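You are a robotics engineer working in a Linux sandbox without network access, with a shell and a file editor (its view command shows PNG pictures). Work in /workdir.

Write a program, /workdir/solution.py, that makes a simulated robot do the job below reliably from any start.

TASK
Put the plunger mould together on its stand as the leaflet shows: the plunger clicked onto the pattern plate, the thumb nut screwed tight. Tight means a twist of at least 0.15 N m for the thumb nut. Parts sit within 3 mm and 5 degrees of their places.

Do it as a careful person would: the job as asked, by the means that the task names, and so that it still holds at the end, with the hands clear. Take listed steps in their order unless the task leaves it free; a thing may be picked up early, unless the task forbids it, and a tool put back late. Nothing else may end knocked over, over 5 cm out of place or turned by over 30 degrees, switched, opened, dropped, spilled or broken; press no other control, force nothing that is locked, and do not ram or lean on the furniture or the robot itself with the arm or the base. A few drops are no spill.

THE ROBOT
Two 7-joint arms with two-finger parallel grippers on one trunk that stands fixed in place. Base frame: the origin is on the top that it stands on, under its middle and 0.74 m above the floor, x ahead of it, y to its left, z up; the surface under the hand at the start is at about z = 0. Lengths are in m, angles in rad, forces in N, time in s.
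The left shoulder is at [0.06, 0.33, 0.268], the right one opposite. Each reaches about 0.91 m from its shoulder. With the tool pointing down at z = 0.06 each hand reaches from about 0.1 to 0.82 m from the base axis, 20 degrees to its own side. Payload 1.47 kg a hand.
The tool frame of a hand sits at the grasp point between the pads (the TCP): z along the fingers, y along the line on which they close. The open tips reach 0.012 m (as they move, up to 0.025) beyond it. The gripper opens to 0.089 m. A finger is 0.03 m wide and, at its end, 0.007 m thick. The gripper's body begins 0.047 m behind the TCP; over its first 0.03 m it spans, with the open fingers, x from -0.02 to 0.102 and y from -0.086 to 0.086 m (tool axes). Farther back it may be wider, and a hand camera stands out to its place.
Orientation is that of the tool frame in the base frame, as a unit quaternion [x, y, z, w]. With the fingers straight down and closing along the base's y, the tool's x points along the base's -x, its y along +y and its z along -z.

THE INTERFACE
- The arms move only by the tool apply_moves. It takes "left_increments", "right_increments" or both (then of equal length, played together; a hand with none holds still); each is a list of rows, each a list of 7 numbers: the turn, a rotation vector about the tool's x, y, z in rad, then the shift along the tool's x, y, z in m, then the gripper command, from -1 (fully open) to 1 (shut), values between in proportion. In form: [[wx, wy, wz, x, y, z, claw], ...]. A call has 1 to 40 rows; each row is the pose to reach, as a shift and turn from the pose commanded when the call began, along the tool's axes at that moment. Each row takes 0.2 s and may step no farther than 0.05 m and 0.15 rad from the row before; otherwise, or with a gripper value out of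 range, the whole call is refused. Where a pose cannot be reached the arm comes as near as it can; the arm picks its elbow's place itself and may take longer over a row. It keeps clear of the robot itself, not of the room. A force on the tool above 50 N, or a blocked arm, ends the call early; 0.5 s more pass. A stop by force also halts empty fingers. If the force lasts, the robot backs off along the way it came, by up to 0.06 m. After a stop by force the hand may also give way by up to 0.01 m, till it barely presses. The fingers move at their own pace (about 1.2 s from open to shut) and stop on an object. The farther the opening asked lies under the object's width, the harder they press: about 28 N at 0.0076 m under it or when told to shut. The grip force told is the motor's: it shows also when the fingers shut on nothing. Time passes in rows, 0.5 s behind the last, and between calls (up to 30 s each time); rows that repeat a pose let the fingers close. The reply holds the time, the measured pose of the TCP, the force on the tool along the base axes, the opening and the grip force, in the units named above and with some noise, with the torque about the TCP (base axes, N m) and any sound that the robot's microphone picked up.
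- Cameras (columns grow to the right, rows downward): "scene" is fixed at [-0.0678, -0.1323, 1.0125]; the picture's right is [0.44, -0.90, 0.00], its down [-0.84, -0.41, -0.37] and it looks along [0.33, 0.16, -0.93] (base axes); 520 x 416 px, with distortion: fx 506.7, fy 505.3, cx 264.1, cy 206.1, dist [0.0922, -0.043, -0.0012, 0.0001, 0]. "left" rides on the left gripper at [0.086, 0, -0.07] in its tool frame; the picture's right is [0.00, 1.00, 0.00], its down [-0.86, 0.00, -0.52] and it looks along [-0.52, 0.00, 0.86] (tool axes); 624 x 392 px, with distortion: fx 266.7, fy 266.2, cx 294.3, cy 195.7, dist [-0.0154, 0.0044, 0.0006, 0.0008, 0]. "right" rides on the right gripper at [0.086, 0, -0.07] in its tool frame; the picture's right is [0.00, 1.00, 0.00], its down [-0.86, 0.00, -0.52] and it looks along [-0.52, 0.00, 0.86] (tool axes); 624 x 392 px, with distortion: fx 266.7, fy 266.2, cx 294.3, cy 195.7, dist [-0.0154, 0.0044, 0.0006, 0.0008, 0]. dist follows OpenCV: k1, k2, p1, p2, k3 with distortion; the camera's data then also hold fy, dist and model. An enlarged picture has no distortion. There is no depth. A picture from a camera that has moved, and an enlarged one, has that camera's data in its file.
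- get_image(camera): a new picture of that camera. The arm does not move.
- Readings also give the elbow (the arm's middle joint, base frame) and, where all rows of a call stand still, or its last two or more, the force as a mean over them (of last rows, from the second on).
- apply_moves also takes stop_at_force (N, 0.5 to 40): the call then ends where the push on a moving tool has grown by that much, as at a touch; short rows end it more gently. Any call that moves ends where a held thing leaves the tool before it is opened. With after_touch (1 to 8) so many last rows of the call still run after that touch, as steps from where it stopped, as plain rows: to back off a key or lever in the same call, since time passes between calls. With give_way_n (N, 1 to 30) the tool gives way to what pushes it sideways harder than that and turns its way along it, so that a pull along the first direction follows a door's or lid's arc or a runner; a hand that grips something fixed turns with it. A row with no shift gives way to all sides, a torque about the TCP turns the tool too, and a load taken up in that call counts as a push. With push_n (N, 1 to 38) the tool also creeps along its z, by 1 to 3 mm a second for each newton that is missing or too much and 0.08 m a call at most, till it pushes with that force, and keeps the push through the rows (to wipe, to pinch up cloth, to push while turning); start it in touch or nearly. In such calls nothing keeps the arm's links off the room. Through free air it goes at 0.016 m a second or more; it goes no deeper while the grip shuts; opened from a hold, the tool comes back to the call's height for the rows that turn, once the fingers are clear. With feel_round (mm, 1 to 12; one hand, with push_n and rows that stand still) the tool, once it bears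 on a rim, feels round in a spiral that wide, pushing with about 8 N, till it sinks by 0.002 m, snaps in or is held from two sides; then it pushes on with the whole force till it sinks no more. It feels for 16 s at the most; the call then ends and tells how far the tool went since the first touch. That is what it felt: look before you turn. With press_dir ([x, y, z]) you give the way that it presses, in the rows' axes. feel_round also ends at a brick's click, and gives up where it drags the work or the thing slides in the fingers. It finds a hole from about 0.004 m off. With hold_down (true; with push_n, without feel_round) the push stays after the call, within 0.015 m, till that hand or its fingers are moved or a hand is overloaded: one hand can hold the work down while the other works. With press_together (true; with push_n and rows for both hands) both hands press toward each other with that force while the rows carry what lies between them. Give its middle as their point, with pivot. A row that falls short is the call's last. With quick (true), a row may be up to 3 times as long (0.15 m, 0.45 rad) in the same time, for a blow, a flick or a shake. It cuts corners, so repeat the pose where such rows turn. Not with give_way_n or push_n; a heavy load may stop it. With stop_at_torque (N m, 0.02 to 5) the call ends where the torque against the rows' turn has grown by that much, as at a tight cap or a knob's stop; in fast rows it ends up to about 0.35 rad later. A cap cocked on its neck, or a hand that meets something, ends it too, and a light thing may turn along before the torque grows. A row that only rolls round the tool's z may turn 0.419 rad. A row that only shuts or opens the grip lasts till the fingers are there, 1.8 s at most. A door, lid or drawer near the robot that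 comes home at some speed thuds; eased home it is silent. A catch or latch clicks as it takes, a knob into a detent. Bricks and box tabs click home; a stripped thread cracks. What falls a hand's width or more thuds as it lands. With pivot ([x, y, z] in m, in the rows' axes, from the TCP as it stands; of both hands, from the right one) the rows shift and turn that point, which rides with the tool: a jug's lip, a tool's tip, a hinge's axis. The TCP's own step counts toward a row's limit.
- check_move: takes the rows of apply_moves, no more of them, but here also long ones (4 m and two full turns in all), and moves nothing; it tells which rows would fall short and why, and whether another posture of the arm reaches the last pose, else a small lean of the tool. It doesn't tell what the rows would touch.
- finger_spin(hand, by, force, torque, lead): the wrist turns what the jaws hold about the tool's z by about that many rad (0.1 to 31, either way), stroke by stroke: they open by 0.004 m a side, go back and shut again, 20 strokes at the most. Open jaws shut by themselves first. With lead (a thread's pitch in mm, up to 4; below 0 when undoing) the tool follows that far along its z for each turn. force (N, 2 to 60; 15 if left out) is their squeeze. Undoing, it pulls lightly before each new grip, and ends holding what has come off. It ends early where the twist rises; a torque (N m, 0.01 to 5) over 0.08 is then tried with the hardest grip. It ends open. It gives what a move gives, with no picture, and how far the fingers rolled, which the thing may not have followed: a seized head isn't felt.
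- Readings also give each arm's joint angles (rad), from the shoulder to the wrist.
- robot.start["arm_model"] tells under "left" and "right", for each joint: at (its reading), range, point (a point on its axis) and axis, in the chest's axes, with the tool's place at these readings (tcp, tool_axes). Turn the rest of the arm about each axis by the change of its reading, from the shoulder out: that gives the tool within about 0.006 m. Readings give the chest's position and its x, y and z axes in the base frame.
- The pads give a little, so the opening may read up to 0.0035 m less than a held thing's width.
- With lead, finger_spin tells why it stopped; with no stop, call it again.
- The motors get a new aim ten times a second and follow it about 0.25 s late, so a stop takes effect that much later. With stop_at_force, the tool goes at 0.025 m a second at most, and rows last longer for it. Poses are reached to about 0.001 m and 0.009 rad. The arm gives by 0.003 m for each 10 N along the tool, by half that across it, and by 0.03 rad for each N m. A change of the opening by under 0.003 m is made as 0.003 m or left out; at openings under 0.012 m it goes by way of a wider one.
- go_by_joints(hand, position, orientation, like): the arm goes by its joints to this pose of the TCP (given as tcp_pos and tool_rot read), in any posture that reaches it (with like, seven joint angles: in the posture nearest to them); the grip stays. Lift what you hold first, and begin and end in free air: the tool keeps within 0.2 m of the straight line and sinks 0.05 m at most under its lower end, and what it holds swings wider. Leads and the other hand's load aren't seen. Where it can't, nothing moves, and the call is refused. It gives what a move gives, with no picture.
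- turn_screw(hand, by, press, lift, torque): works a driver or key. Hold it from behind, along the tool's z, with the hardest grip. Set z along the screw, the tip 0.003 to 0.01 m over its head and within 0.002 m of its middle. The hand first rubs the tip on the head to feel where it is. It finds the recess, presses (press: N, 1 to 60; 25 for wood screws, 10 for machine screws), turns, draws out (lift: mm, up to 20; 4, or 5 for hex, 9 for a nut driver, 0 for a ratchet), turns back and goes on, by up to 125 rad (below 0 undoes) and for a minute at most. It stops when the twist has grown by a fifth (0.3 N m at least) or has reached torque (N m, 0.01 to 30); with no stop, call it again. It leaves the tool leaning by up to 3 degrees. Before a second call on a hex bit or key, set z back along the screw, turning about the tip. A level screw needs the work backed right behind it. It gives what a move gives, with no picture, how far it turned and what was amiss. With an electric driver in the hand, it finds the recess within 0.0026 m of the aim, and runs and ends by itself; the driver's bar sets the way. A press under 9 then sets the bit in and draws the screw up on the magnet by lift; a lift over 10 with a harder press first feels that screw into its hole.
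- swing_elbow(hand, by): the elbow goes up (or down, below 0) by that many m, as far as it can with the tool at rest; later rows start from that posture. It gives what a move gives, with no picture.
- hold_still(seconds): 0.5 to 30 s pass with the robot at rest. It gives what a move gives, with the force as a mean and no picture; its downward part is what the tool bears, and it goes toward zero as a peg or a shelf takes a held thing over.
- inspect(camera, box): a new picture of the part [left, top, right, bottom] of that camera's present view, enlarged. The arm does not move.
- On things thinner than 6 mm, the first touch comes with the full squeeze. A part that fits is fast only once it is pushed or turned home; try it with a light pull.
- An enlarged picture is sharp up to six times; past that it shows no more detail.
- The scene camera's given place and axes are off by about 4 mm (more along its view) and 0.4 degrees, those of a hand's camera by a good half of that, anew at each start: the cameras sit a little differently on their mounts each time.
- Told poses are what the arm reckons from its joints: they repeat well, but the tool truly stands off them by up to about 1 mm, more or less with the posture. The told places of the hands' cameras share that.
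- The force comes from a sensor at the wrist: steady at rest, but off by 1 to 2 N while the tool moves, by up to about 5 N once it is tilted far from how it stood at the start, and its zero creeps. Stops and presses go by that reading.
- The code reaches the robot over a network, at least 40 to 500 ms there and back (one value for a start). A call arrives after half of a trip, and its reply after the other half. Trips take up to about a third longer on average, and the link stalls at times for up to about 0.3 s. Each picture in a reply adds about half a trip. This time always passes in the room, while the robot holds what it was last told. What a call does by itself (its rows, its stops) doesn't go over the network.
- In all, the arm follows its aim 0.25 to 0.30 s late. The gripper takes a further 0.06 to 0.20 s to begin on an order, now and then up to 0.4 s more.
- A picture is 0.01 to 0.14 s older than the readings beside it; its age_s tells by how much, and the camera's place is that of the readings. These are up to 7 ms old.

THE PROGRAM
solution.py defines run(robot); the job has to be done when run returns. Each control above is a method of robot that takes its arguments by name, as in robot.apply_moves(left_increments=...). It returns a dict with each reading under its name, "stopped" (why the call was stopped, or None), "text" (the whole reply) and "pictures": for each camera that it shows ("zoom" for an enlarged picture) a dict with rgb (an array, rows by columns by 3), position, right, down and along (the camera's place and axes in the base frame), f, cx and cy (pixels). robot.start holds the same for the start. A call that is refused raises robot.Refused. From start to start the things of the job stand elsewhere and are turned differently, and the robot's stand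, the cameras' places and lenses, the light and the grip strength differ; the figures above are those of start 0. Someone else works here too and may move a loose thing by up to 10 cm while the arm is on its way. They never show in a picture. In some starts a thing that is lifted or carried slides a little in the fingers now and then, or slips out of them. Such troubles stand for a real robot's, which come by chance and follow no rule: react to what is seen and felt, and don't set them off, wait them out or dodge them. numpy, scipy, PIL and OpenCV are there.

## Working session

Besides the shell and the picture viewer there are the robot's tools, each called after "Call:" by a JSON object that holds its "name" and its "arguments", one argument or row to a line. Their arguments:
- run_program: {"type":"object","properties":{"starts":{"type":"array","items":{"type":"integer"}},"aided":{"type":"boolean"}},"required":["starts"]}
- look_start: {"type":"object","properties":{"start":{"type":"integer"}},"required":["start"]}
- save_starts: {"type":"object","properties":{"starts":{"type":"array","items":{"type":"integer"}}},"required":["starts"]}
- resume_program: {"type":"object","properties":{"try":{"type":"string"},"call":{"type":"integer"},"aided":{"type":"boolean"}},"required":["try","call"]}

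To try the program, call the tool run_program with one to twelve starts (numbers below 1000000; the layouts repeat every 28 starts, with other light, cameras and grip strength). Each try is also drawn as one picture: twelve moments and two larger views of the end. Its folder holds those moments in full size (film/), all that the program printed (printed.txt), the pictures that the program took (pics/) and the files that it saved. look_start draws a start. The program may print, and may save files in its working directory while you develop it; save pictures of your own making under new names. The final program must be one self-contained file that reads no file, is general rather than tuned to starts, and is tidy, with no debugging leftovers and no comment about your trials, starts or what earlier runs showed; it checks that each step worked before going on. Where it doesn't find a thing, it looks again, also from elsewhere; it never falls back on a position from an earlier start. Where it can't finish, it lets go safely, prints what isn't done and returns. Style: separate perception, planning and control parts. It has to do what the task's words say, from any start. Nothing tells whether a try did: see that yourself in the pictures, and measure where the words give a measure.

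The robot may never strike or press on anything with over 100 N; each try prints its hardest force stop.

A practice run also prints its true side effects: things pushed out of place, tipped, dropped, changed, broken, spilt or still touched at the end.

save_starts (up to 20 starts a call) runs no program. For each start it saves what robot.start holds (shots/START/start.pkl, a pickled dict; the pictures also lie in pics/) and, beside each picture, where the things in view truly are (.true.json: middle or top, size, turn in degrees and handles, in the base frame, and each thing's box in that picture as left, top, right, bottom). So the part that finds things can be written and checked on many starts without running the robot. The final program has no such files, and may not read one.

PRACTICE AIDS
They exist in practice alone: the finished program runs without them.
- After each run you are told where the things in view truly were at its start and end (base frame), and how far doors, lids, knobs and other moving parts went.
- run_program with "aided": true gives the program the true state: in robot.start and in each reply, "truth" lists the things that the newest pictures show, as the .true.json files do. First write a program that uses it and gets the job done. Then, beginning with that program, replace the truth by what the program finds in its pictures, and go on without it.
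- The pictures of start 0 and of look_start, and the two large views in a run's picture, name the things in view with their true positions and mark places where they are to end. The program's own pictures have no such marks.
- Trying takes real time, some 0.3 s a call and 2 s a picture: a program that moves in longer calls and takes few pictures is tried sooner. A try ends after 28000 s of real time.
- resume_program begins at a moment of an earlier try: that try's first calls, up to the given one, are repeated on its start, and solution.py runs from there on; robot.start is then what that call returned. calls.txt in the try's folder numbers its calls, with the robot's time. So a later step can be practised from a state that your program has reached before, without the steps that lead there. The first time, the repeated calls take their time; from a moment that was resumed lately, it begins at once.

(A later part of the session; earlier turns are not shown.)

```bash
cd /workdir && cat src/00_head.py src/10_things.py src/40_sites.py
```

```text
"""Put the plunger mould together on its stand with a two-armed robot.

The file has five parts: geometry, what is known of the things, perception
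(pictures to poses), planning (poses to postures and paths) and control (the
robot's calls). The job at the end ties them together.
"""
import functools
import itertools
from dataclasses import dataclass, replace

import cv2
import numpy as np
from scipy.sparse.csgraph import dijkstra
from scipy.spatial.transform import Rotation

HANDS = ("left", "right")
X, Y, Z = np.eye(3)


class Trouble(Exception):
    """A step did not work out; it may be tried again."""


class Refusal(Trouble):
    """The robot refused a call, and nothing moved."""


# =============================================================================
# Geometry: poses are 4 x 4 matrices, alone or in stacks
# =============================================================================

def norm(v):
    return np.linalg.norm(v, axis=-1)


def unit(v):
    return v / np.maximum(norm(v), 1e-12)[..., None]


def wrap(angle, period=2 * np.pi):
    return (angle + period / 2) % period - period / 2


def heading(angle):
    return np.array([np.cos(angle), np.sin(angle), 0.0])


def pose(rotation=np.eye(3), position=(0, 0, 0)):
    matrix = np.eye(4)
    matrix[:3, :3], matrix[:3, 3] = rotation, position
    return matrix


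def shift(vector):
    return pose(position=vector)


def turn(vector):
    return pose(Rotation.from_rotvec(vector).as_matrix())


def turned_about(frame, vector, point):
    """The pose after a turn about an axis through a point, both in the base frame."""
    return shift(point) @ turn(vector) @ shift(-np.asarray(point)) @ frame


def inverse(frame):
    return np.linalg.inv(frame)


def carry(frame, points):
    """Points given in a frame, expressed in the frame's parent."""
    return np.asarray(points) @ np.swapaxes(frame[..., :3, :3], -1, -2) + frame[..., None, :3, 3]


def place_of(frame):
    return frame[..., :3, 3]


def axis_of(frame):
    return frame[..., :3, 2]


def rotation_vector(frame):
    return Rotation.from_matrix(frame[..., :3, :3]).as_rotvec()


def angle_between(a, b):
    return np.arccos(np.clip(np.sum(unit(a) * unit(b), -1), -1, 1))


def segment_distance(points, a, b):
    along = np.clip((points - a) @ (b - a) / max((b - a) @ (b - a), 1e-12), 0, 1)
    return norm(points - a - along[..., None] * (b - a))


# =============================================================================
# The things: each has its origin in the middle of its underside, z along its axis
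# =============================================================================

UPRIGHT, LYING, UPSIDE_DOWN = 0.0, np.pi / 2, np.pi
SQUARE = ((1, 1), (-1, 1), (-1, -1), (1, -1))
LOBE_DEPTH = 0.001


@dataclass(frozen=True, eq=False)
class Kind:
    """A body of revolution, or a bar or block if it has sides."""
    name: str
    colour: str
    outline_mm: tuple               # (radius, height) from the bottom up
    tilts: tuple = (UPRIGHT,)       # the leans of its axis in which it can rest
    sides: tuple = ()               # half length and half width
    hole_mm: float = 0              # half the width of the hole in its top
    blunt_mm: tuple = ()            # corners of the outline that show no edge, nor does the wall above them
    lobes: int = 0                  # round its widest part
    coloured: tuple = (0, 1)        # the heights between which it has its colour

    @property
    def outline(self):
        return np.array(self.outline_mm) / 1000

    @property
    def height(self):
        return self.outline[-1, 1]

    @property
    def radius(self):
        return self.outline[:, 0].max()

    def ring(self, radius, height):
        """The corners of its cross-section at a corner of the outline."""
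        if self.sides:
            return np.array([(x * self.sides[0], y * self.sides[1], height) for x, y in SQUARE])
        points = circle(radius, height, int(np.clip(radius * 6000, 24, 96)))
        if self.lobes and radius == self.radius:
            points[:, :2] *= 1 - LOBE_DEPTH / radius * np.sin(self.lobes / 2 * np.arctan2(points[:, 1:2], points[:, :1])) ** 2
        return points

    def holes(self):
        half = self.hole_mm / 1000
        square = np.array([(x * half, y * half, self.height) for x, y in SQUARE])
        return [square if self.sides else circle(half, self.height, 32)] if half else []

    def pieces(self, heights=(0, 1)):
        """Clouds of points whose convex hulls make up the body."""
        if self.sides:
            return [np.r_[self.ring(0, 0), self.ring(0, self.height)]]
        return [np.r_[circle(*low, 20), circle(*high, 20)] for low, high in itertools.pairwise(self.outline)
                if heights[0] <= low[1] < high[1] <= heights[1]]

    def resting(self, xy, yaw=0.0, tilt=UPRIGHT):
        """Its pose on the table, with its middle over xy."""
        frame = turn(Z * yaw) @ turn(Y * tilt)
        lowest = np.min(self.outline[:, 1] * np.cos(tilt) - self.outline[:, 0] * np.sin(tilt))
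        middle = axis_of(frame) * self.height / 2
        return shift([xy[0] - middle[0], xy[1] - middle[1], -lowest]) @ frame

    def contains(self, points, skin=0.0):
        """Which points, given in its own frame, lie deeper inside than skin."""
        height = points[..., 2]
        within = (height > skin) & (height < self.height - skin)
        if self.sides:
            return within & np.all(np.abs(points[..., :2]) < np.subtract(self.sides, skin), -1)
        radii, heights = self.outline[:, 0], self.outline[:, 1] + 1e-9 * np.arange(len(self.outline))
        wall = np.minimum(np.interp(height - skin, heights, radii), np.interp(height + skin, heights, radii))
        return within & (norm(points[..., :2]) < wall - skin - LOBE_DEPTH * bool(self.lobes))


def circle(radius, height, count):
    angles = np.arange(count) * 2 * np.pi / count
    return np.c_[radius * np.cos(angles), radius * np.sin(angles), np.full(count, height)]


STAND = Kind("stand", "dark or wood", ((45, 0), (45, 14), (22.5, 14), (22.5, 48), (16.5, 48), (14.5, 52)))
PLATE = Kind("pattern plate", "pink", ((23.4, 0), (23.4, 11.6), (5.75, 11.6), (5.75, 17.8), (5.25, 19.4)))
PLUNGER = Kind("plunger", "green", ((23.25, 0), (23.25, 10.8), (4.6, 10.8), (4.6, 84), (3.4, 84), (3.4, 98), (3, 98), (3, 108.8), (2, 110)),
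               tilts=(np.radians(101.8), UPRIGHT), blunt_mm=((3.4, 84), (3.4, 98)), coloured=(0, 0.085))
BARREL = Kind("barrel", "grey", ((27.5, 0), (27.5, 64), (11, 64), (11, 74)), (UPRIGHT, LYING), hole_mm=5.6)
SPRING = Kind("spring", "grey", ((7, 0), (7.5, 0.8), (7.5, 44), (7, 45)), (UPRIGHT, LYING), blunt_mm=((7, 0), (7, 45)))
COLLAR = Kind("collar", "yellow", ((11.85, 0), (11.85, 10)), hole_mm=6.45)
HANDLE = Kind("handle", "green", ((41.5, 0), (41.5, 14)), sides=(0.0395, 0.0106), hole_mm=3.8)
NUT = Kind("thumb nut", "pink", ((7, 0), (7, 4.85), (13.95, 4.85), (13.95, 17), (11, 19)), lobes=8)
SHANK = Kind("square shank", "grey", ((5, 0), (5, 14)), sides=(0.0035, 0.0035))
BLOCK = Kind("peg block", "wood", ((42.5, 0), (42.5, 12)), sides=(0.03, 0.03))
TUB = Kind("tub", "yellow", ((55, 0), (55, 112), (56, 112), (56, 128)), coloured=(0.11, 1))
PARTS = (PLATE, PLUNGER, BARREL, SPRING, COLLAR, HANDLE, NUT)
# The height of each part's underside over the table in the finished mould.
SEAT = {STAND: 0.0, PLATE: 0.048, PLUNGER: 0.060, BARREL: 0.014, SPRING: 0.088, COLLAR: 0.133, HANDLE: 0.144, NUT: 0.158}
# The leaflet's easel, seen from its side: (back from its front edge, height); and its width.
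EASEL, EASEL_WIDTH = np.array([(0, 0), (0.134, 0.265), (0.14, 0.265), (0.193, 0)]), 0.42


@dataclass(frozen=True, eq=False)
class Thing:
    """A kind of thing at a pose."""
    kind: Kind
    frame: np.ndarray

    @property
    def middle(self):
        return place_of(self.frame) + axis_of(self.frame) * self.kind.height / 2

    @property
    def tilt(self):
        return angle_between(axis_of(self.frame), Z)

    @property
    def top(self):
        return place_of(self.frame) + axis_of(self.frame) * self.kind.height

    @property
    def rest(self):
        """The tilt of the way of resting that it is nearest to."""
        return min(self.kind.tilts, key=lambda tilt: abs(tilt - self.tilt))

    @property
    def yaw(self):
        return np.arctan2(-self.frame[0, 1], self.frame[1, 1])

    def pieces(self, heights=(0, 1)):
        return [carry(self.frame, piece) for piece in self.kind.pieces(heights)]

    def moved(self, by):
        return Thing(self.kind, by @ self.frame)

    def contains(self, points, skin=0.0):
        return self.kind.contains((points - place_of(self.frame)) @ self.frame[:3, :3], skin)



@dataclass(frozen=True)
class Grip:
    """A way to take a part between the pads, which close across its axis."""
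    slant: float        # degrees between the fingers and its axis; below 0 the camera is toward its top
    height: float       # the point on its axis that the pads take
    width: float
    cost: float = 0.0
    by_ends: bool = False       # a bar is taken by its ends
    along: float = 0.0          # or so far from its middle

    @property
    def opening(self):
        return min(self.width + 0.016, FULL_GAP)

    def tool_in_part(self, part):
        """The tool's pose in the part's frame, with the fingers' lower corner just off the table."""
        tilt = part.rest
        lean = wrap(np.radians(abs(self.slant)) - tilt)
        room = place_of(part.kind.resting((0, 0), 0, tilt))[2] + self.height * np.cos(tilt) - 0.002
        across = np.clip(0.5 * room / max(abs(np.sin(lean)), 1e-6), 0.0045, 0.015)
        inset = min((room - across * abs(np.sin(lean))) / max(np.cos(lean), 0.1), 0.014)
        flip = 1 if self.slant >= 0 else -1
        pads = shift([-flip * np.sign(lean) * (0.015 - across), 0, inset - finger_reach(self.width)])
        return (shift([-self.along, 0, self.height]) @ turn(Z * np.pi / 2 * self.by_ends)
                @ turn(Y * (np.pi - np.radians(abs(self.slant)))) @ turn(Z * np.pi * (flip < 0)) @ pads)

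    def load(self, part):
        """The part in the tool frame, when taken as it rests."""
        return Thing(part.kind, inverse(self.tool_in_part(part)))


def grips(height, width, *slants, cost=0.0, **of_bar):
    """Grips at the slants to either side, dearer in the order given."""
    return tuple(Grip(side * slant, height, width, cost + 0.8 * rank, **of_bar)
                 for rank, slant in enumerate(slants) for side in ((1, -1) if slant else (1,)))


# The grips that put a part on the mould, and further ones that only move it or stand it up.
FITTING_GRIPS = {
    PLATE: grips(0.008, 0.047, 0, 12, 22), PLUNGER: grips(0.06, 0.010, 0), BARREL: (Grip(30, 0.056, 0.055), Grip(-30, 0.056, 0.055, 1.5)),
    SPRING: grips(0.036, 0.0156, 0, 15, 30), COLLAR: grips(0.007, 0.024, 0, 12, 22), HANDLE: grips(0.009, 0.022, 0),
    NUT: grips(0.014, 0.0265, 0)}
MOVING_GRIPS = {
    STAND: grips(0.038, 0.045, 0, 20, 40), PLATE: grips(0.008, 0.047, 32, 42),
    PLUNGER: grips(0.05, 0.010, 47, 65, 80, 102, 125) + grips(0.072, 0.010, 58, cost=1.0),
    BARREL: grips(0.056, 0.055, 0) + grips(0.045, 0.055, 45, 65), SPRING: grips(0.03, 0.0156, 45, 65),
    COLLAR: grips(0.007, 0.024, 32, 42), NUT: grips(0.012, 0.0265, 15, 30, 42),
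    HANDLE: (grips(0.009, 0.022, 15, 30) + grips(0.009, 0.022, 0, 20, 40, cost=0.5, along=0.028)
             + grips(0.008, 0.079, 10, 22, 36, cost=1.0, by_ends=True))}
GRIPS = {kind: FITTING_GRIPS.get(kind, ()) + further for kind, further in MOVING_GRIPS.items()}
YAWS = np.radians(np.arange(0, 360, 15))
NUDGE = 0.04            # how far the stand may be set aside
STROKE = np.pi / 2      # how far the wrist rolls at a time to turn the nut, or at most to match the handle to its square


def turns_of(part):
    """The part in each yaw that looks the same and leaves the same side up."""
    count = 2 if part.kind.sides else 24 if part.rest in (UPRIGHT, UPSIDE_DOWN) else 1
    return [Thing(part.kind, part.frame @ turn(Z * 2 * np.pi * k / count)) for k in range(count)]


def layings(kind, spot, tilt):
    """The ways, other than its turns, in which a part can rest at a spot with a tilt."""
    count, span = (4, np.pi) if kind.sides else (1, 0) if tilt in (UPRIGHT, UPSIDE_DOWN) else (8, 2 * np.pi)
    return [Thing(kind, kind.resting(spot, span * k / count, tilt)) for k in range(count)]


def looking_at(tool, point, sight):
    """The tool's pose, shifted so that the point lies at sight in its frame."""
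    return pose(tool[:3, :3], point - tool[:3, :3] @ sight)


def placing(load, goal, tool):
    """The tool's pose that has the load, given in its frame, at the goal. A round load's yaw is left as in tool."""
    if load.kind.sides:
        return goal.frame @ inverse(load.frame)
    tool = turn(np.cross(axis_of(tool @ load.frame), axis_of(goal.frame))) @ tool
    return shift(goal.middle - load.moved(tool).middle) @ tool


def corners_of(thing):
    return np.concatenate(thing.pieces())


def line_to_part(part, tool, lift):
    """The poses to look at a part from, to hover over it and to take it."""
    nearest = ((corners_of(part) - part.middle) @ axis_of(tool)).min()
    look = looking_at(tool, part.middle, np.array([0.005, 0, 0.07 - nearest]))
    look[2, 3] = max(look[2, 3], tool[2, 3] + lift + 0.02)
    return np.array([look, shift(Z * lift) @ tool, tool])


def line_to_seat(part, tool, top, gap):
    """The poses to look past the load at the mould's top from, to hover over it and to let go of the part."""
    load = carry(inverse(tool), corners_of(part)) - place_of(CAMERA)
    depth = load[:, 2].max() + 0.04
    sight = place_of(CAMERA) + (max(np.max(load[:, 0] / load[:, 2]) * depth + 0.03, -0.05), 0, depth)
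    fingertips = carry(tool, [(x, 0, finger_reach(gap)) for x in (-0.015, 0.015)])[:, 2].min()
    seat = place_of(part.frame)[2]
    rise = max(top[2] + 0.012 - seat, max(top[2], seat + part.kind.height) + 0.016 - fingertips)
    return np.array([looking_at(tool, top, sight), shift(Z * rise) @ tool, tool])


def line_to_handle(handle, slant):
    """The poses in which a hand comes up to the handle's end from the side, and holds it clear of the nut."""
    lean = np.radians(abs(slant))
    corner = np.array([-0.016, 0, HANDLE.height - 0.001 - 0.014 / np.tan(lean)])
    flip = 1 if slant > 0 else -1
    tool = (handle.frame @ shift(corner) @ turn(Y * (np.pi - lean)) @ turn(Z * np.pi * (flip < 0))
            @ shift([flip * 0.015, 0, -finger_reach(0.022)]))
    back = handle.frame[:3, 0] * -1
    return np.array([shift(0.065 * back + 0.015 * Z) @ tool, shift(0.03 * back) @ tool, tool])


@dataclass(frozen=True, eq=False)
class Site:
    """A line of tool poses to a part, the first to look from and the last to act at, and the postures along it."""
    hand: str
    part: Thing
    poses: np.ndarray
    postures: np.ndarray
    cost: float


def follow_lines(lines, travel_room, leg_rooms, now, roll):
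    """The ways in which an arm can follow lines of poses (n, 3, 4, 4): (index of the line, postures, cost).
< truncated lines 358-442 >
...ne site and leaves it at another: on the mould, or on the table for now."""
    grip: Grip
    pick: Site
    drop: Site
    final: bool

    @property
    def cost(self):
        return self.grip.cost + self.pick.cost + self.drop.cost


def other(hand):
    return HANDS[hand == HANDS[0]]


def cheapest(options):
    return min(options, key=lambda option: option.cost, default=None)


class Planner:
    """Chooses hands, grips, sites and paths."""
    EASY = 6.0      # a transfer that costs no more is taken without looking for a way by the table

    def __init__(self, bodies, world):
        self.bodies, self.world = bodies, world
        self.resting = {hand: resting_postures(body.chain) for hand, body in bodies.items()}
        self.random = np.random.default_rng(0)
        self.failed = []        # sites at which something went wrong

    # ---- Paths ----

    def room(self, hand, other_arm=None):
        """The room of an arm as it is, beside the other arm as that is or beside the given balls."""
        body = self.bodies[hand]
        other_arm = self.bodies[other(hand)].berth() if other_arm is None else other_arm
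        return Room(body.chain, self.world.table, self.world.things(), body.gap, body.load, other_arm)

    def path(self, hand, goal):
        """Postures that lead an arm to a goal, past the other arm; or None."""
        return find_path(self.room(hand), self.bodies[hand].joints, goal, self.resting[hand], self.random)

    def retreats(self, hand, postures):
        """Postures in which an arm is out of the way of the other arm's postures, the nearest first."""
        body, busy = self.bodies[hand], self.bodies[other(hand)]
        if gaps_between(body.balls()[None, :, :3], body.balls()[:, 3], busy.balls(postures))[0] > 0.07:
            return [body.joints]
        options = np.array([body.joints] + [np.r_[joints[:6], roll] for joints in self.resting[hand] for roll in (-1.6, 1.6)])
        gap = self.room(hand, busy.berth(postures)).travel_gap(options)
        gap = np.where(self.room(hand).travel_gap(options) > 0, gap, -1)
        cost = joint_distance(options, body.joints) - 40 * np.minimum(gap, 0.06)
        return [options[i] for i in np.argsort(cost) if gap[i] > 0][:12:3]

    def lookouts(self, hand):
        """High postures over the table, in a random order, in which the wrist can roll all the way round."""
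        postures = self.random.permutation(self.resting[hand])
        places = place_of(self.bodies[hand].chain.tool(postures))
        over = (places[:, 2] > 0.3) & (places[:, 0] > 0.15) & (self.world.table.beyond(places) < -0.1)
        return (joints for joints in postures[over] if self.can_roll(hand, joints))

    def can_roll(self, hand, joints):
        return self.room(hand).travel_gap(np.array([np.r_[joints[:6], roll] for roll in np.linspace(-3, 3, 13)])).min() > 0

    def is_clear(self, hand):
        """Whether a hand is clear of the table and its things."""
        things, top, _ = self.room(hand).gaps(self.bodies[hand].joints[None])
        return things[0] > 0.008 and top[0] > 0.02

    # ---- Sites ----

    def sites(self, hand, parts, lines, gap, touched, load=None, roll=0.0, partner=None):
        """The sites at which a hand can work along one of the lines to the parts, the easiest first.

        The partner is the other arm, if that works right beside it.
        """
        def room(without, carried, other_arm):
            things = [thing for thing in self.world.things() if thing.kind not in without]
            return Room(self.bodies[hand].chain, self.world.table, things, gap, carried, other_arm)

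        wide, narrow = (partner.berth(), partner.berth(hand=0.008, fingers=False)) if partner else (NO_BALLS, NO_BALLS)
        ways = follow_lines(np.array(lines), room([parts[0].kind], load, wide), (room(touched, load, narrow), room(touched, None, narrow)),
                            self.bodies[hand].joints, roll)
        failed = [site.postures[-1] for site in self.failed if site.hand == hand]
        return sorted((Site(hand, parts[i], lines[i], trail, cost + sum(2.5 * (joint_distance(trail, joints).min() < 0.3) for joints in failed))
                       for i, trail, cost in ways), key=lambda site: site.cost)

    def part_sites(self, hand, parts, load, grip):
        """Where a hand has one of the parts in its fingers as the load: to take it from there, or to put it there."""
        touched = (load.kind, *self.world.mould) if self.world.is_over_mould(parts[0]) else (load.kind,)
        lines = [line_to_part(part, part.frame @ inverse(load.frame), self.world.lift(part)) for part in parts]
        return self.sites(hand, parts, lines, grip.opening, touched, load)

    def picks(self, part, ways):
        """The best site for each of the ways (hand, grip) that can take a part: (grip, site), the easiest first."""
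        found = [(grip, site) for hand, grip in ways if abs(np.radians(abs(grip.slant)) - part.rest) < 1.1
                 for site in self.part_sites(hand, turns_of(part), grip.load(part), grip)[:1]]
        return sorted(found, key=lambda pick: pick[0].cost + pick[1].cost)

    def seats(self, kind):
        """The best site for each way (hand, grip) that can put a part on the mould."""
        found, parts = {}, [self.world.seated(kind, yaw) for yaw in YAWS]
        for hand, grip in itertools.product(HANDS, FITTING_GRIPS[kind]):
            load = grip.load(parts[0])
            lines = [line_to_seat(part, part.frame @ inverse(load.frame), self.world.top(), grip.opening) for part in parts]
            for site in self.sites(hand, parts, lines, grip.opening, (kind, *self.world.mould), load, STROKE * (kind in (HANDLE, NUT)))[:1]:
                found[hand, grip] = site
        return found

    def viewpoint(self, kind):
        """A site from which a hand sees a part on the mould, however high it hangs there."""
        picks = self.picks(Thing(kind, shift(self.world.top())), itertools.product(HANDS, GRIPS[kind]))
        if not picks:
            raise Trouble("no hand can look at the mould")
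        return picks[0]

    # ---- Moving parts ----

    def free_spots(self, kind, tilt, hands):
        """Places on the table with room for a part, the handiest for the hands first."""
        spots = np.array([(x, y, 0) for x in np.arange(0.0, 0.62, 0.02) for y in np.arange(-0.6, 0.6, 0.02)])
        posts = np.array([post for thing in self.world.things() if thing.kind is not kind for post in posts_of(thing)]
                         + [(0, 0, 0.1, 1)] + [(*body.chain.foot[:2], 0.12, 1) for body in self.bodies.values()])
        room = np.min([(norm(spots[:, None, :2] - posts[:, :2]) - posts[:, 2] - 0.3 * np.minimum(posts[:, 3], 0.1)).min(1),
                       self.world.table.easel_distance(spots) - 0.04, -self.world.table.beyond(spots) - 0.08], 0)
        room -= norm(corners_of(Thing(kind, kind.resting((0, 0), 0, tilt)))[:, :2]).max()
        cost = sum((norm(spots - self.bodies[hand].chain.foot) - 0.36) ** 2 for hand in hands) * 10 - 6 * np.minimum(room, 0.07)
        chosen = []
        for i in np.argsort(cost):
            if room[i] > 0.012 and all(norm(spots[i] - spot) > 0.07 for spot in chosen):
                chosen.append(spots[i])
        return chosen[:10]

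    def relay(self, part, picks, tilt, hands, onward_cost):
        """The best way to put a part down elsewhere with a tilt, counting what it costs to go on from there: (cost, way)."""
        best = (np.inf, None)
        for rank, spot in enumerate(self.free_spots(part.kind, tilt, hands) if picks else ()):
            for there in layings(part.kind, spot, tilt):
                if best[1] and (rank > 3 or best[0] < 2 * self.EASY):
                    return best
                ways = [Transfer(grip, pick, drop, False) for grip, pick in picks[:6] if abs(np.radians(abs(grip.slant)) - tilt) < 1.45
                        for drop in self.part_sites(pick.hand, turns_of(there), grip.load(part), grip)[:1]]
                if ways:
                    best = min(best, (cheapest(ways).cost + onward_cost(there), cheapest(ways)), key=lambda found: found[0])
        return best

    def transfer(self, part):
        """The next move that brings a part nearer to the mould.

        That is onto the mould if a hand can do that easily; else upright to where one can; else lying to where it can be
        stood up; else it is a neighbour's move out of the way.
        """
        kind = part.kind
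        seats = self.seats(kind)
        if not seats:
            raise Trouble(f"no hand can bring the {kind.name} to the mould")

        def fitting(thing):
            return cheapest(Transfer(grip, pick, seats[pick.hand, grip], True) for grip, pick in self.picks(thing, seats))

        def standing_cost(thing):
            ways = [(hand, grip) for hand in HANDS for grip in GRIPS[kind] if abs(grip.slant) <= 65]
            return min((grip.cost + pick.cost for grip, pick in self.picks(thing, ways)), default=np.inf)

        direct = fitting(part) if part.rest == UPRIGHT else None
        if direct and direct.cost < self.EASY:
            return direct
        picks = self.picks(part, itertools.product(HANDS, GRIPS[kind]))
        hands = [min(seats, key=lambda way: seats[way].cost + way[1].cost)[0]] + [pick.hand for _, pick in picks[:1]]
        cost, move = self.relay(part, picks, UPRIGHT, hands, lambda there: getattr(fitting(there), "cost", np.inf))
        if direct and direct.cost < cost + 2:
            return direct
        if not move and part.rest != UPRIGHT:
            move = self.relay(part, picks, min(kind.tilts, key=lambda tilt: abs(tilt - LYING)), hands, standing_cost)[1]
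        move = move or self.clearing(part)
        if not move:
            raise Trouble(f"no hand can take the {kind.name}")
        return move

    def clearing(self, part):
        """A move that takes the nearest other part away from one that is hemmed in, or None."""
        others = [thing for thing in self.world.loose.values() if thing.kind in PARTS and thing.kind is not part.kind]
        for thing in sorted(others, key=lambda thing: norm(thing.middle - part.middle)):
            if norm(thing.middle - part.middle) < 0.12:
                picks = self.picks(thing, itertools.product(HANDS, GRIPS[thing.kind]))
                move = self.relay(thing, picks, thing.rest, HANDS, lambda there: 100 * (norm(there.middle - part.middle) < 0.15))[1]
                if move:
                    return move
        return None

    def aside(self, hand, grip):
        """A site at which a hand can put its load down."""
        body = self.bodies[hand]
        kind, lean = body.load.kind, body.load.moved(body.chain.tool(body.joints)).tilt
        for tilt in sorted(kind.tilts, key=lambda rest: abs(rest - lean)):
            for spot in self.free_spots(kind, tilt, [hand]):
                for site in self.part_sites(hand, [part for there in layings(kind, spot, tilt) for part in turns_of(there)], body.load, grip)[:1]:
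                    return site
        raise Trouble(f"there is no room to put the {kind.name} down")

    # ---- Screwing ----

    def tightening(self, handle_yaw):
        """The sites of the hand that holds the handle and of the one that turns the nut; the handle may turn for them."""
        grip = FITTING_GRIPS[NUT][0]
        nuts = turns_of(self.world.seated(NUT))
        lines = [line_to_part(nut, nut.frame @ grip.tool_in_part(nut), 0.03) for nut in nuts]
        handles = [self.world.seated(HANDLE, handle_yaw + yaw) for yaw in YAWS]
        holds = [replace(site, cost=site.cost + dear + 0.3 * (abs(wrap(site.part.yaw - handle_yaw, np.pi)) > 0.01))
                 for hand in HANDS if self.sites(other(hand), nuts, lines, grip.opening, self.world.mould, None, STROKE)
                 for slant, dear in ((90, 0.1), (75, 0), (60, 0.3), (-90, 1))
                 for site in self.sites(hand, handles, [line_to_handle(handle, slant) for handle in handles], 0.04, self.world.mould)[:12]]
        best_cost, best, tried = np.inf, None, []
        for hold in sorted(holds, key=lambda site: site.cost):
            if hold.cost > best_cost - 1 or len(tried) > (15 if best else 60):
                break
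            if any(hold.hand == site.hand and joint_distance(hold.postures[-1], site.postures[-1]) < 0.35 for site in tried):
                continue
            tried.append(hold)
            holder = replace(self.bodies[hold.hand], joints=hold.postures[-1], gap=0.03, load=None)
            for twist in self.sites(other(hold.hand), nuts, lines, grip.opening, self.world.mould, None, STROKE, holder)[:1]:
                if hold.cost + twist.cost < best_cost:
                    best_cost, best = hold.cost + twist.cost, (hold, twist)
        if best is None:
            raise Trouble("the two hands cannot reach the handle and the nut together")
        return best

    # ---- The stand's place ----

    def workload(self, stand):
        """How hard it is to build the mould on a stand that stands so."""
        fixed = {kind: thing for kind, thing in self.world.loose.items() if kind not in PARTS}
        trial, cost = Planner(self.bodies, World(self.world.table, fixed, {STAND: stand})), 0.0
        for kind in PARTS:
            cost += min((site.cost for site in trial.seats(kind).values()), default=np.inf)
            if cost == np.inf:
                return cost
            trial.world.mould[kind] = trial.world.seated(kind)
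        try:
            return cost + sum(site.cost for site in trial.tightening(0.0))
        except Trouble:
            return np.inf

    def stand_shift(self):
        """A way to set the empty stand a little aside, unturned, if that makes the work much easier: (grip, site, shift)."""
        stand = self.world.mould[STAND]
        least, best = self.workload(stand) - 4.0, None
        if least < 1.5 * self.EASY:
            return None
        posts = np.array([post for thing in self.world.loose.values() for post in posts_of(thing)] + [(0, 0, 0.06, 1)]
                         + [(*body.chain.foot[:2], 0.07, 1) for body in self.bodies.values()])
        picks = [(grip, site) for hand in HANDS for grip in GRIPS[STAND] for site in self.part_sites(hand, turns_of(stand), grip.load(stand), grip)[:40:4]]
        for by in (NUDGE * heading(bearing) for bearing in YAWS[::2]):
            there = stand.moved(shift(by))
            room = np.min(norm(there.middle[:2] - posts[:, :2]) - posts[:, 2]) - STAND.radius
            cost = self.workload(there) + 100 * max(0.03 - room, 0) if room > 0.005 else np.inf
            for grip, site in sorted(picks, key=lambda pick: pick[0].cost + pick[1].cost):
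                if cost < least and self.part_sites(site.hand, [site.part.moved(shift(by))], grip.load(stand), grip):
                    least, best = cost, (grip, site, by)
        return best
```

```bash
cd /workdir && sed -n 125,215p src/40_sites.py; cat src/35_plan.py src/50_arm.py
```

```text
def follow_lines(lines, travel_room, leg_rooms, now, roll):
    """The ways in which an arm can follow lines of poses (n, 3, 4, 4): (index of the line, postures, cost).

    Each of the two legs has its room. At the end the wrist rolls on by roll.
    """
    chain = travel_room.chain
    index, joints = chain.postures(lines[:, 0])
    keep = chain.slack(joints) > 0.1
    if keep.any():
        keep[keep] = travel_room.travel_gap(joints[keep]) > 0
    index, trail = index[keep], joints[keep][:, None]
    cost = 0.15 * joint_distance(trail[:, 0], now)
    worst = np.ones((3, len(index)))
    stops = [(room, lines[:, leg] + share * (lines[:, leg + 1] - lines[:, leg]))
             for leg, room in enumerate(leg_rooms) for share in (1 / 3, 2 / 3, 1)]
    stops += [(leg_rooms[-1], lines[:, -1] @ turn(Z * angle)) for angle in np.linspace(0, roll, 1 + int(np.ceil(roll / 0.4)))[1:]]
    for room, targets in stops:
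        if not len(index):
            return []
        joints, reached = chain.solve(targets[index], trail[:, -1], rounds=5)
        things, top, rest = room.gaps(joints)
        slack, stride = chain.slack(joints), joint_distance(joints, trail[:, -1])
        keep = reached & (things > 0) & (top > -0.002) & (rest > 0) & (slack > 0.08) & (stride < 0.45)
        worst = np.minimum(worst, [things / 0.012, rest / 0.05, slack / 0.6])[:, keep]
        index, trail, cost = index[keep], np.concatenate([trail, joints[:, None]], 1)[keep], (cost + 2 * stride ** 2)[keep]
    cost = cost + 3 * ((1 - worst) ** 2).sum(0) + 0.15 * np.abs(trail[:, -1, 4]) + 0.3 * (np.abs(trail[:, -1, 5]) < 0.25)
    return list(zip(index, trail, cost))


@dataclass(eq=False)
class Body:
    """An arm as it stands."""
    chain: Chain
    joints: np.ndarray
    gap: float
    load: Thing = None      # in the tool frame

    def balls(self, joints=None, fingers=True):
        """Balls (x, y, z, radius) that fill it, as it stands or in all the given postures."""
        tool_balls = [HAND_BODY] + [finger_balls(self.gap)] * fingers + ([balls_of(self.load)] if self.load else [])
        centres, radii = self.chain.balls(np.atleast_2d(self.joints if joints is None else joints), np.vstack(tool_balls))
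        return np.c_[centres.reshape(-1, 3), np.tile(radii, len(centres))]

    def berth(self, joints=None, hand=0.02, fingers=True):
        """Its balls, grown by what the other arm has to keep away from its links and from its hand."""
        balls = self.balls(joints, fingers).reshape(1 if joints is None else len(joints), -1, 4)
        balls[..., 3] += np.where(np.arange(balls.shape[1]) < len(self.chain.ball_links), 0.03, hand)
        return balls.reshape(-1, 4)


@dataclass(eq=False)
class World:
    """What stands where: the loose things, and the stand with the parts put on it so far; both by their kind."""
    table: Table
    loose: dict
    mould: dict

    def things(self):
        return [*self.loose.values(), *self.mould.values()]

    def top(self):
        """The highest point on the mould's axis."""
        highest = max(self.mould.values(), key=lambda part: part.top[2])
        return highest.top

    def shift_mould(self, by, but=None):
        self.mould = {kind: part if kind is but else part.moved(shift(by)) for kind, part in self.mould.items()}

    def off_centre(self):
        """How far the parts stand aside of the stand's axis."""
        return (self.top() - self.mould[STAND].top) * (1, 1, 0)

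    def is_over_mould(self, part):
        return bool(self.mould) and part.frame[2, 3] > 0.01 and norm((part.middle - self.top())[:2]) < 0.02

    def lift(self, part):
        """How far a part has to go straight up to be free."""
        return max(0.04, self.top()[2] + 0.015 - part.frame[2, 3]) if self.is_over_mould(part) else 0.04

    def seated(self, kind, yaw=0.0):
        """A part where it belongs."""
        return Thing(kind, shift([*self.top()[:2], SEAT[kind]]) @ turn(Z * yaw))


@dataclass(frozen=True)
class Transfer:
    """One hand takes a part at one site and leaves it at another: on the mould, or on the table for now."""
    grip: Grip
    pick: Site


NO_BALLS = np.zeros((0, 4))

def balls_along(capsules, spacing):
    return np.array([(*point, radius) for a, b, radius in capsules
                     for point in np.linspace(a, b, 1 + int(np.ceil(norm(np.subtract(a, b)) / (spacing * radius))))])


def balls_of(thing):
    """Balls (x, y, z, radius) that fill a thing."""
    kind = thing.kind
    if kind.sides:
        size = min(kind.sides[1], 0.013)
        balls = [(x, y, kind.height / 2, 1.15 * size) for x in np.linspace(size - kind.sides[0], kind.sides[0] - size, 5)
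                 for y in np.unique(np.linspace(size - kind.sides[1], kind.sides[1] - size, 3))]
    else:
        balls = []
        for (radius, low), (_, high) in itertools.pairwise(kind.outline):
            size = min(radius, max((high - low) / 2, 0.007))
            if high - low > 0.003:
                heights = np.linspace(low, high, 2 * int(np.ceil((high - low) / size / 1.5)) + 1)[1::2]
                count = 1 if size > 0.9 * radius else int(np.ceil(4 * (radius - size) / size)) + 3
                balls += [(*point, size) for height in heights for point in circle(radius - size, height, count)]
    balls = np.array(balls)
    return np.c_[carry(thing.frame, balls[:, :3]), balls[:, 3]]


def posts_of(thing):
    """Upright cylinders (x, y, radius, top) on the table that cover a thing."""
    if thing.kind.sides or 0.3 < thing.tilt < np.pi - 0.3:
        top = 0.03 if thing.kind is BLOCK else 0
        return [(x, y, radius, max(z + radius, top)) for x, y, z, radius in balls_of(thing)]
    return [(*piece.mean(0)[:2], norm(piece[:, :2] - piece.mean(0)[:2]).max(), piece[:, 2].max()) for piece in thing.pieces()]


def gaps_between(centres, radii, balls):
    """The least gap of each stack of balls (n, k, 3) to the other balls."""
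    square = np.sum(centres ** 2, -1)[..., None] + np.sum(balls[:, :3] ** 2, -1) - 2 * centres @ balls[:, :3].T
    return (np.sqrt(np.maximum(square, 0)) - radii[:, None] - balls[:, 3]).min((1, 2))


class Room:
    """Tells how clear postures of one arm are, with its opening and load, of all that it must not touch."""

    def __init__(self, chain, table, things, gap=FULL_GAP, load=None, other_arm=NO_BALLS):
        self.chain, self.table = chain, table
        self.posts = np.array([post for thing in things for post in posts_of(thing)] + [(0, 0, 0, 0)])
        load_balls = NO_BALLS if load is None else balls_of(load)
        self.tool_balls = np.vstack([HAND_BODY, finger_balls(gap), load_balls])
        other_foot = chain.foot * (1, -1, 1)
        column = [(other_foot, other_foot + 0.14 * Z, 0.08), (other_foot + 0.2 * Z, other_foot + 0.28 * Z, 0.07)]
        self.robot = np.vstack([balls_along(MAST, 0.9) + (0, 0, 0, 0.008), other_arm, balls_along(column, 0.5)])
        links = np.r_[chain.ball_links, np.full(len(self.tool_balls), 7)]
        self.moving = links >= 2
        self.bulky = np.arange(len(links)) < len(chain.ball_links) + len(HAND_BODY)
        # The robot keeps its own parts farther from itself than a load has to stay.
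        self.leeway = 0.012 * (np.arange(len(links)) >= len(links) - len(load_balls))
        self.pairs = np.nonzero((links[None] - links[:, None] >= 3) & (links[None] >= 5))
        self.pair_berths = np.array([0.03, 0.016, 0.016, 0.008, 0.008])[links[self.pairs[0]]] - self.leeway[self.pairs[1]]

    def gaps(self, joints):
        """For postures (n, 7): the gaps to spare toward the things, toward the table top, and toward all else."""
        if len(joints) > 200:
            return np.concatenate([self.gaps(part) for part in np.array_split(joints, len(joints) // 100)], 1)
        centres, radii = self.chain.balls(joints, self.tool_balls)
        a, b = self.pairs
        rest = [(norm(centres[:, a] - centres[:, b]) - radii[a] - radii[b] - self.pair_berths).min(1)]
        centres, radii, bulky = centres[:, self.moving], radii[self.moving], self.bulky[self.moving]
        rest += [gaps_between(centres, radii - self.leeway[self.moving], self.robot)]
        rest += [(self.table.easel_distance(centres) - radii).min(1) - 0.015]
        rest += [(distance + (0.01 if wall else 0.2) - centres @ normal - radii).min(1) for normal, distance, wall in self.table.edges]
        rest += [(centres[..., 2] - radii)[:, bulky].min(1) - 0.006]
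        aside = np.hypot(centres[..., :1] - self.posts[:, 0], centres[..., 1:2] - self.posts[:, 1]) - self.posts[:, 2]
        over = centres[..., 2:] - self.posts[:, 3]
        things = (np.hypot(np.maximum(aside, 0), np.maximum(over, 0)).min(2) - radii - 0.004 * bulky).min(1) - 0.002
        return np.array([things, (centres[..., 2] - radii).min(1), np.min(rest, 0)])

    def travel_gap(self, joints):
        """The gap to spare on the move, when the table and its things get a wider berth."""
        return (self.gaps(joints) - [[0.012], [0.025], [0]]).min(0)

    def clear_between(self, a, b, least):
        centres, _ = self.chain.balls(np.linspace(a, b, 5), self.tool_balls)
        steps = 2 + int(norm(np.diff(centres, axis=0)).max(1).sum() / 0.012)
        postures = np.linspace(a, b, steps + 1)[1:-1]
        return self.travel_gap(postures[steps // 2 % 6::6] if steps > 12 else postures).min() >= least and (
            steps <= 12 or self.travel_gap(postures).min() >= least)


def joint_distance(a, b):
    return norm((a - b) * (1, 1, 0.8, 0.8, 0.6, 0.6, 0.25))


@functools.cache
def resting_postures(chain):
    """Postures with the hand high and pointing down, all round the arm's foot."""
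    spots = [shift(chain.foot + reach * heading(bearing) + height * Z) @ turn(Z * bearing) @ turn(Y * np.pi)
             for reach in (0.22, 0.3, 0.4) for bearing in np.radians(np.arange(-160, 161, 20)) for height in (0.22, 0.32, 0.45)]
    _, joints = chain.postures(np.array(spots), (0, -0.1, 0.1))
    return joints[chain.slack(joints) > 0.15]


def find_path(room, start, goal, resting, random):
    """Postures from start to goal with clear straight joint moves between them, or None."""
    chain = room.chain
    ends = np.array([start, goal])
    if room.gaps(ends[1:]).min() < -0.002:
        return None
    allowed = np.minimum(room.travel_gap(ends) - 0.002, 0)
    lifted, reached = chain.solve(np.concatenate([shift(Z * rise) @ chain.tool(ends) for rise in (0.04, 0.08, 0.14, 0.2)]),
                                  np.tile(ends, (4, 1)))
    lifted = lifted[reached]
    rolled = [np.c_[lifted[:, :6], np.full(len(lifted), end[6])] for end in ends]
    for count in (0, 40, 150, 400):
        share = random.random((2 * count, 1))
        between = start + share * (goal - start)
        loose = between[:count] + random.normal(size=(count, 7)) * random.uniform(0.1, 0.8, (count, 1))
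        high = np.c_[resting[random.integers(len(resting), size=count), :6], between[count:, 6]]
        nodes = np.vstack([lifted, *rolled, loose, high])
        nodes = np.vstack([ends, nodes[(chain.slack(nodes) > 0.05) & (room.travel_gap(nodes) > 0.01)]])
        lengths = joint_distance(nodes[:, None], nodes[None]) + 0.15
        checked = set()
        while len(checked) < 30 + 2 * count:
            _, before = dijkstra(lengths, indices=1, return_predecessors=True)
            if before[0] < 0:
                break
            route = [0]
            while route[-1] != 1:
                route.append(before[route[-1]])
            for a, b in itertools.pairwise(route):
                if (a, b) not in checked:
                    checked.add((a, b))
                    if not room.clear_between(nodes[a], nodes[b], min(allowed[0] * (a == 0), allowed[1] * (b == 1))):
                        lengths[a, b] = lengths[b, a] = 0
                        break
            else:
                return nodes[route]
    return None


# =============================================================================
# Control: the robot's calls
# =============================================================================

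GIVE = 0.0003       # how far the arm gives along the tool for each newton
SHUT = 1.0


def claw_for(gap):
    return float(max(1 - 2 * gap / FULL_GAP, -1))


class Rig:
    """The robot, with the newest readings of both arms."""

    def __init__(self, robot):
        self.robot = robot
        self.arms = {hand: Arm(self, hand, robot.start) for hand in HANDS}
        self.sounds = []

    def call(self, control, **arguments):
        try:
            reply = getattr(self.robot, control)(**arguments)
        except self.robot.Refused as refusal:
            raise Refusal(f"the robot refused a call: {refusal}") from None
        for arm in self.arms.values():
            arm.read(reply)
        self.sounds += [line for line in reply["text"].splitlines() if line.startswith("heard")]
        return reply

    def rest(self):
        """Let the arms come to rest, and take steady readings."""
        self.call("hold_still", seconds=0.5)

    def robot_balls(self):
        """Centres and radii of balls that cover the robot in pictures."""
        arms = [replace(arm.body, load=None).balls() for arm in self.arms.values()]
        balls = np.vstack([np.vstack(arms) * (1, 1, 1, 1.1) + (0, 0, 0, 0.003), balls_along(MAST, 0.6) + (0, 0, 0, 0.005),
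                           [(*arm.body.chain.foot, 0.072) for arm in self.arms.values()]])
        return balls[:, :3], balls[:, 3]


class Arm:
    """One arm with its gripper and camera."""

    def __init__(self, rig, hand, start):
        self.rig, self.hand = rig, hand
        self.body = Body(Chain(start, hand), np.zeros(7), FULL_GAP)
        self.claw, self.grip = -1.0, None
        self.lens, self.mount, self.balance = start["pictures"][hand], CAMERA, None
        self.tool = self.force = self.torque = None
        self.read(start)

    def read(self, reply):
        if f"{self.hand}_tcp_pos" in reply:
            get = lambda name: np.array(reply[f"{self.hand}_{name}"], float)
            self.tool = pose(Rotation.from_quat(get("tool_rot")).as_matrix(), get("tcp_pos"))
            self.force, self.torque = get("ft_force"), get("wrist_torque")
            self.body.joints, self.body.gap = get("joint angles"), float(get("finger_gap"))

    @property
    def held(self):
        """The load, in the base frame."""
        return self.body.load.moved(self.tool)

    def picture(self):
        return self.rig.call("get_image", camera=self.hand)["pictures"][self.hand]

    def close_up(self, points, margin):
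        """An enlarged picture of the points, with a margin (m) round them."""
        whole = Picture(self.lens, self.tool @ self.mount)
        pixels, border = whole.project(points), margin * whole.focal[0] / whole.depth(points).min()
        size = (whole.width, whole.height)
        low, high = np.clip(pixels.min(0) - border, 0, size), np.clip(pixels.max(0) + border, 0, size)
        if (high - low).min() < 12:
            raise Trouble("what was to be looked at is out of view")
        reply = self.rig.call("inspect", camera=self.hand, box=[int(edge) for edge in (*low, *high)])
        return Picture(reply["pictures"]["zoom"], self.tool @ self.mount)

    def fingers(self):
        return finger_blocks(self.tool, self.body.gap)

    def play(self, rows, **options):
        """Run rows of (turn, shift, claw); without a claw the grip stays as it is."""
        rows = [[*map(float, row), self.claw][:7] for row in rows]
        self.claw = rows[-1][6]
        return self.checked(self.rig.call("apply_moves", **{f"{self.hand}_increments": rows}, **options), bool(options))

    def checked(self, reply, may_stop):
        load = self.body.load
        if load and (self.body.gap < 0.6 * self.grip.width or "left the tool" in (reply["stopped"] or "")):
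            self.body.load = None
            raise Trouble(f"the {load.kind.name} slipped out of the fingers")
        if reply["stopped"] and not may_stop:
            raise Trouble(f"the {self.hand} arm was stopped: {reply['stopped']}")
        return reply

    def miss(self, target):
        """The turn and shift that lead to a pose, in the tool frame."""
        change = inverse(self.tool) @ target
        return np.r_[rotation_vector(change), place_of(change)]

    def rows_to(self, target, stride=0.02, twist=0.14):
        """Rows that lead straight to a pose, each by a stride (m) or twist (rad) at most."""
        change = self.miss(target)
        count = int(np.clip(np.ceil(max(norm(change[:3]) / twist, norm(change[3:]) / stride)), 1, 40))
        return np.linspace(0, change, count + 1)[1:]

    def confirm(self, target):
        left = self.miss(target)
        if norm(left[3:]) > 0.005 or norm(left[:3]) > 0.05:
            raise Trouble(f"the {self.hand} arm falls short of a pose")

    def move(self, target):
        """Go straight to a pose through free air."""
        self.play(self.rows_to(target))
        self.confirm(target)

    def rise(self, height):
        """Go straight up, as far as the arm can."""
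        self.play(self.rows_to(shift(Z * height) @ self.tool))

    def feel(self, target, force=3.0, stride=0.003):
        """Go slowly toward a pose until something is touched; tells whether it was."""
        touched = bool(self.play(self.rows_to(target, stride), stop_at_force=force)["stopped"])
        if not touched:
            self.confirm(target)
        return touched

    def roll(self, angle, twist=0.14, **options):
        """Roll about the tool's axis; tells whether that was stopped."""
        count = int(np.ceil(abs(angle) / twist))
        return bool(self.play(np.linspace(0, (0, 0, angle, 0, 0, 0), count + 1)[1:], **options)["stopped"])

    def regrip(self, target, gap):
        """Open, go to a pose and shut again. Gives the torque that was read with open fingers."""
        self.play([(*row, claw_for(gap)) for row in np.vstack([np.zeros(6), self.rows_to(target)])])
        self.confirm(target)
        unloaded = self.torque
        self.shut()
        return unloaded

    def press(self, force, **options):
        """Push straight down with a force."""
        down = [float(part) for part in -Z @ self.tool[:3, :3]]
        return self.play(np.zeros((5, 6)), push_n=force, press_dir=down, **options)

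    def ease(self, unloaded):
        """Take a downward push off, till the force reads as it did in free air."""
        for _ in range(3):
            push = (self.force - unloaded)[2]
            if push < 2.0:
                return
            self.play(self.rows_to(shift(Z * GIVE * push) @ self.tool))

    def follow(self, postures):
        """Go by the joints through postures, in short legs."""
        chain = self.body.chain
        for start, end in itertools.pairwise(postures):
            legs = int(np.ceil(np.max(np.abs(end - start) / (0.7, 0.7, 0.7, 0.7, 0.7, 0.7, 1.6)) + 1e-6))
            for joints in np.linspace(start, end, legs + 1)[1:]:
                tool = chain.tool(joints)
                self.checked(self.rig.call("go_by_joints", hand=self.hand, position=place_of(tool).tolist(), like=joints.tolist(),
                                           orientation=Rotation.from_matrix(tool[:3, :3]).as_quat().tolist()), False)

    def open(self, gap):
        self.body.load = None
        self.claw = claw_for(gap)
        if abs(self.body.gap - gap) > 0.002:
            self.play(np.zeros((1, 6)))

    def shut(self):
        self.claw = SHUT
        self.play(np.zeros((1, 6)))
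```

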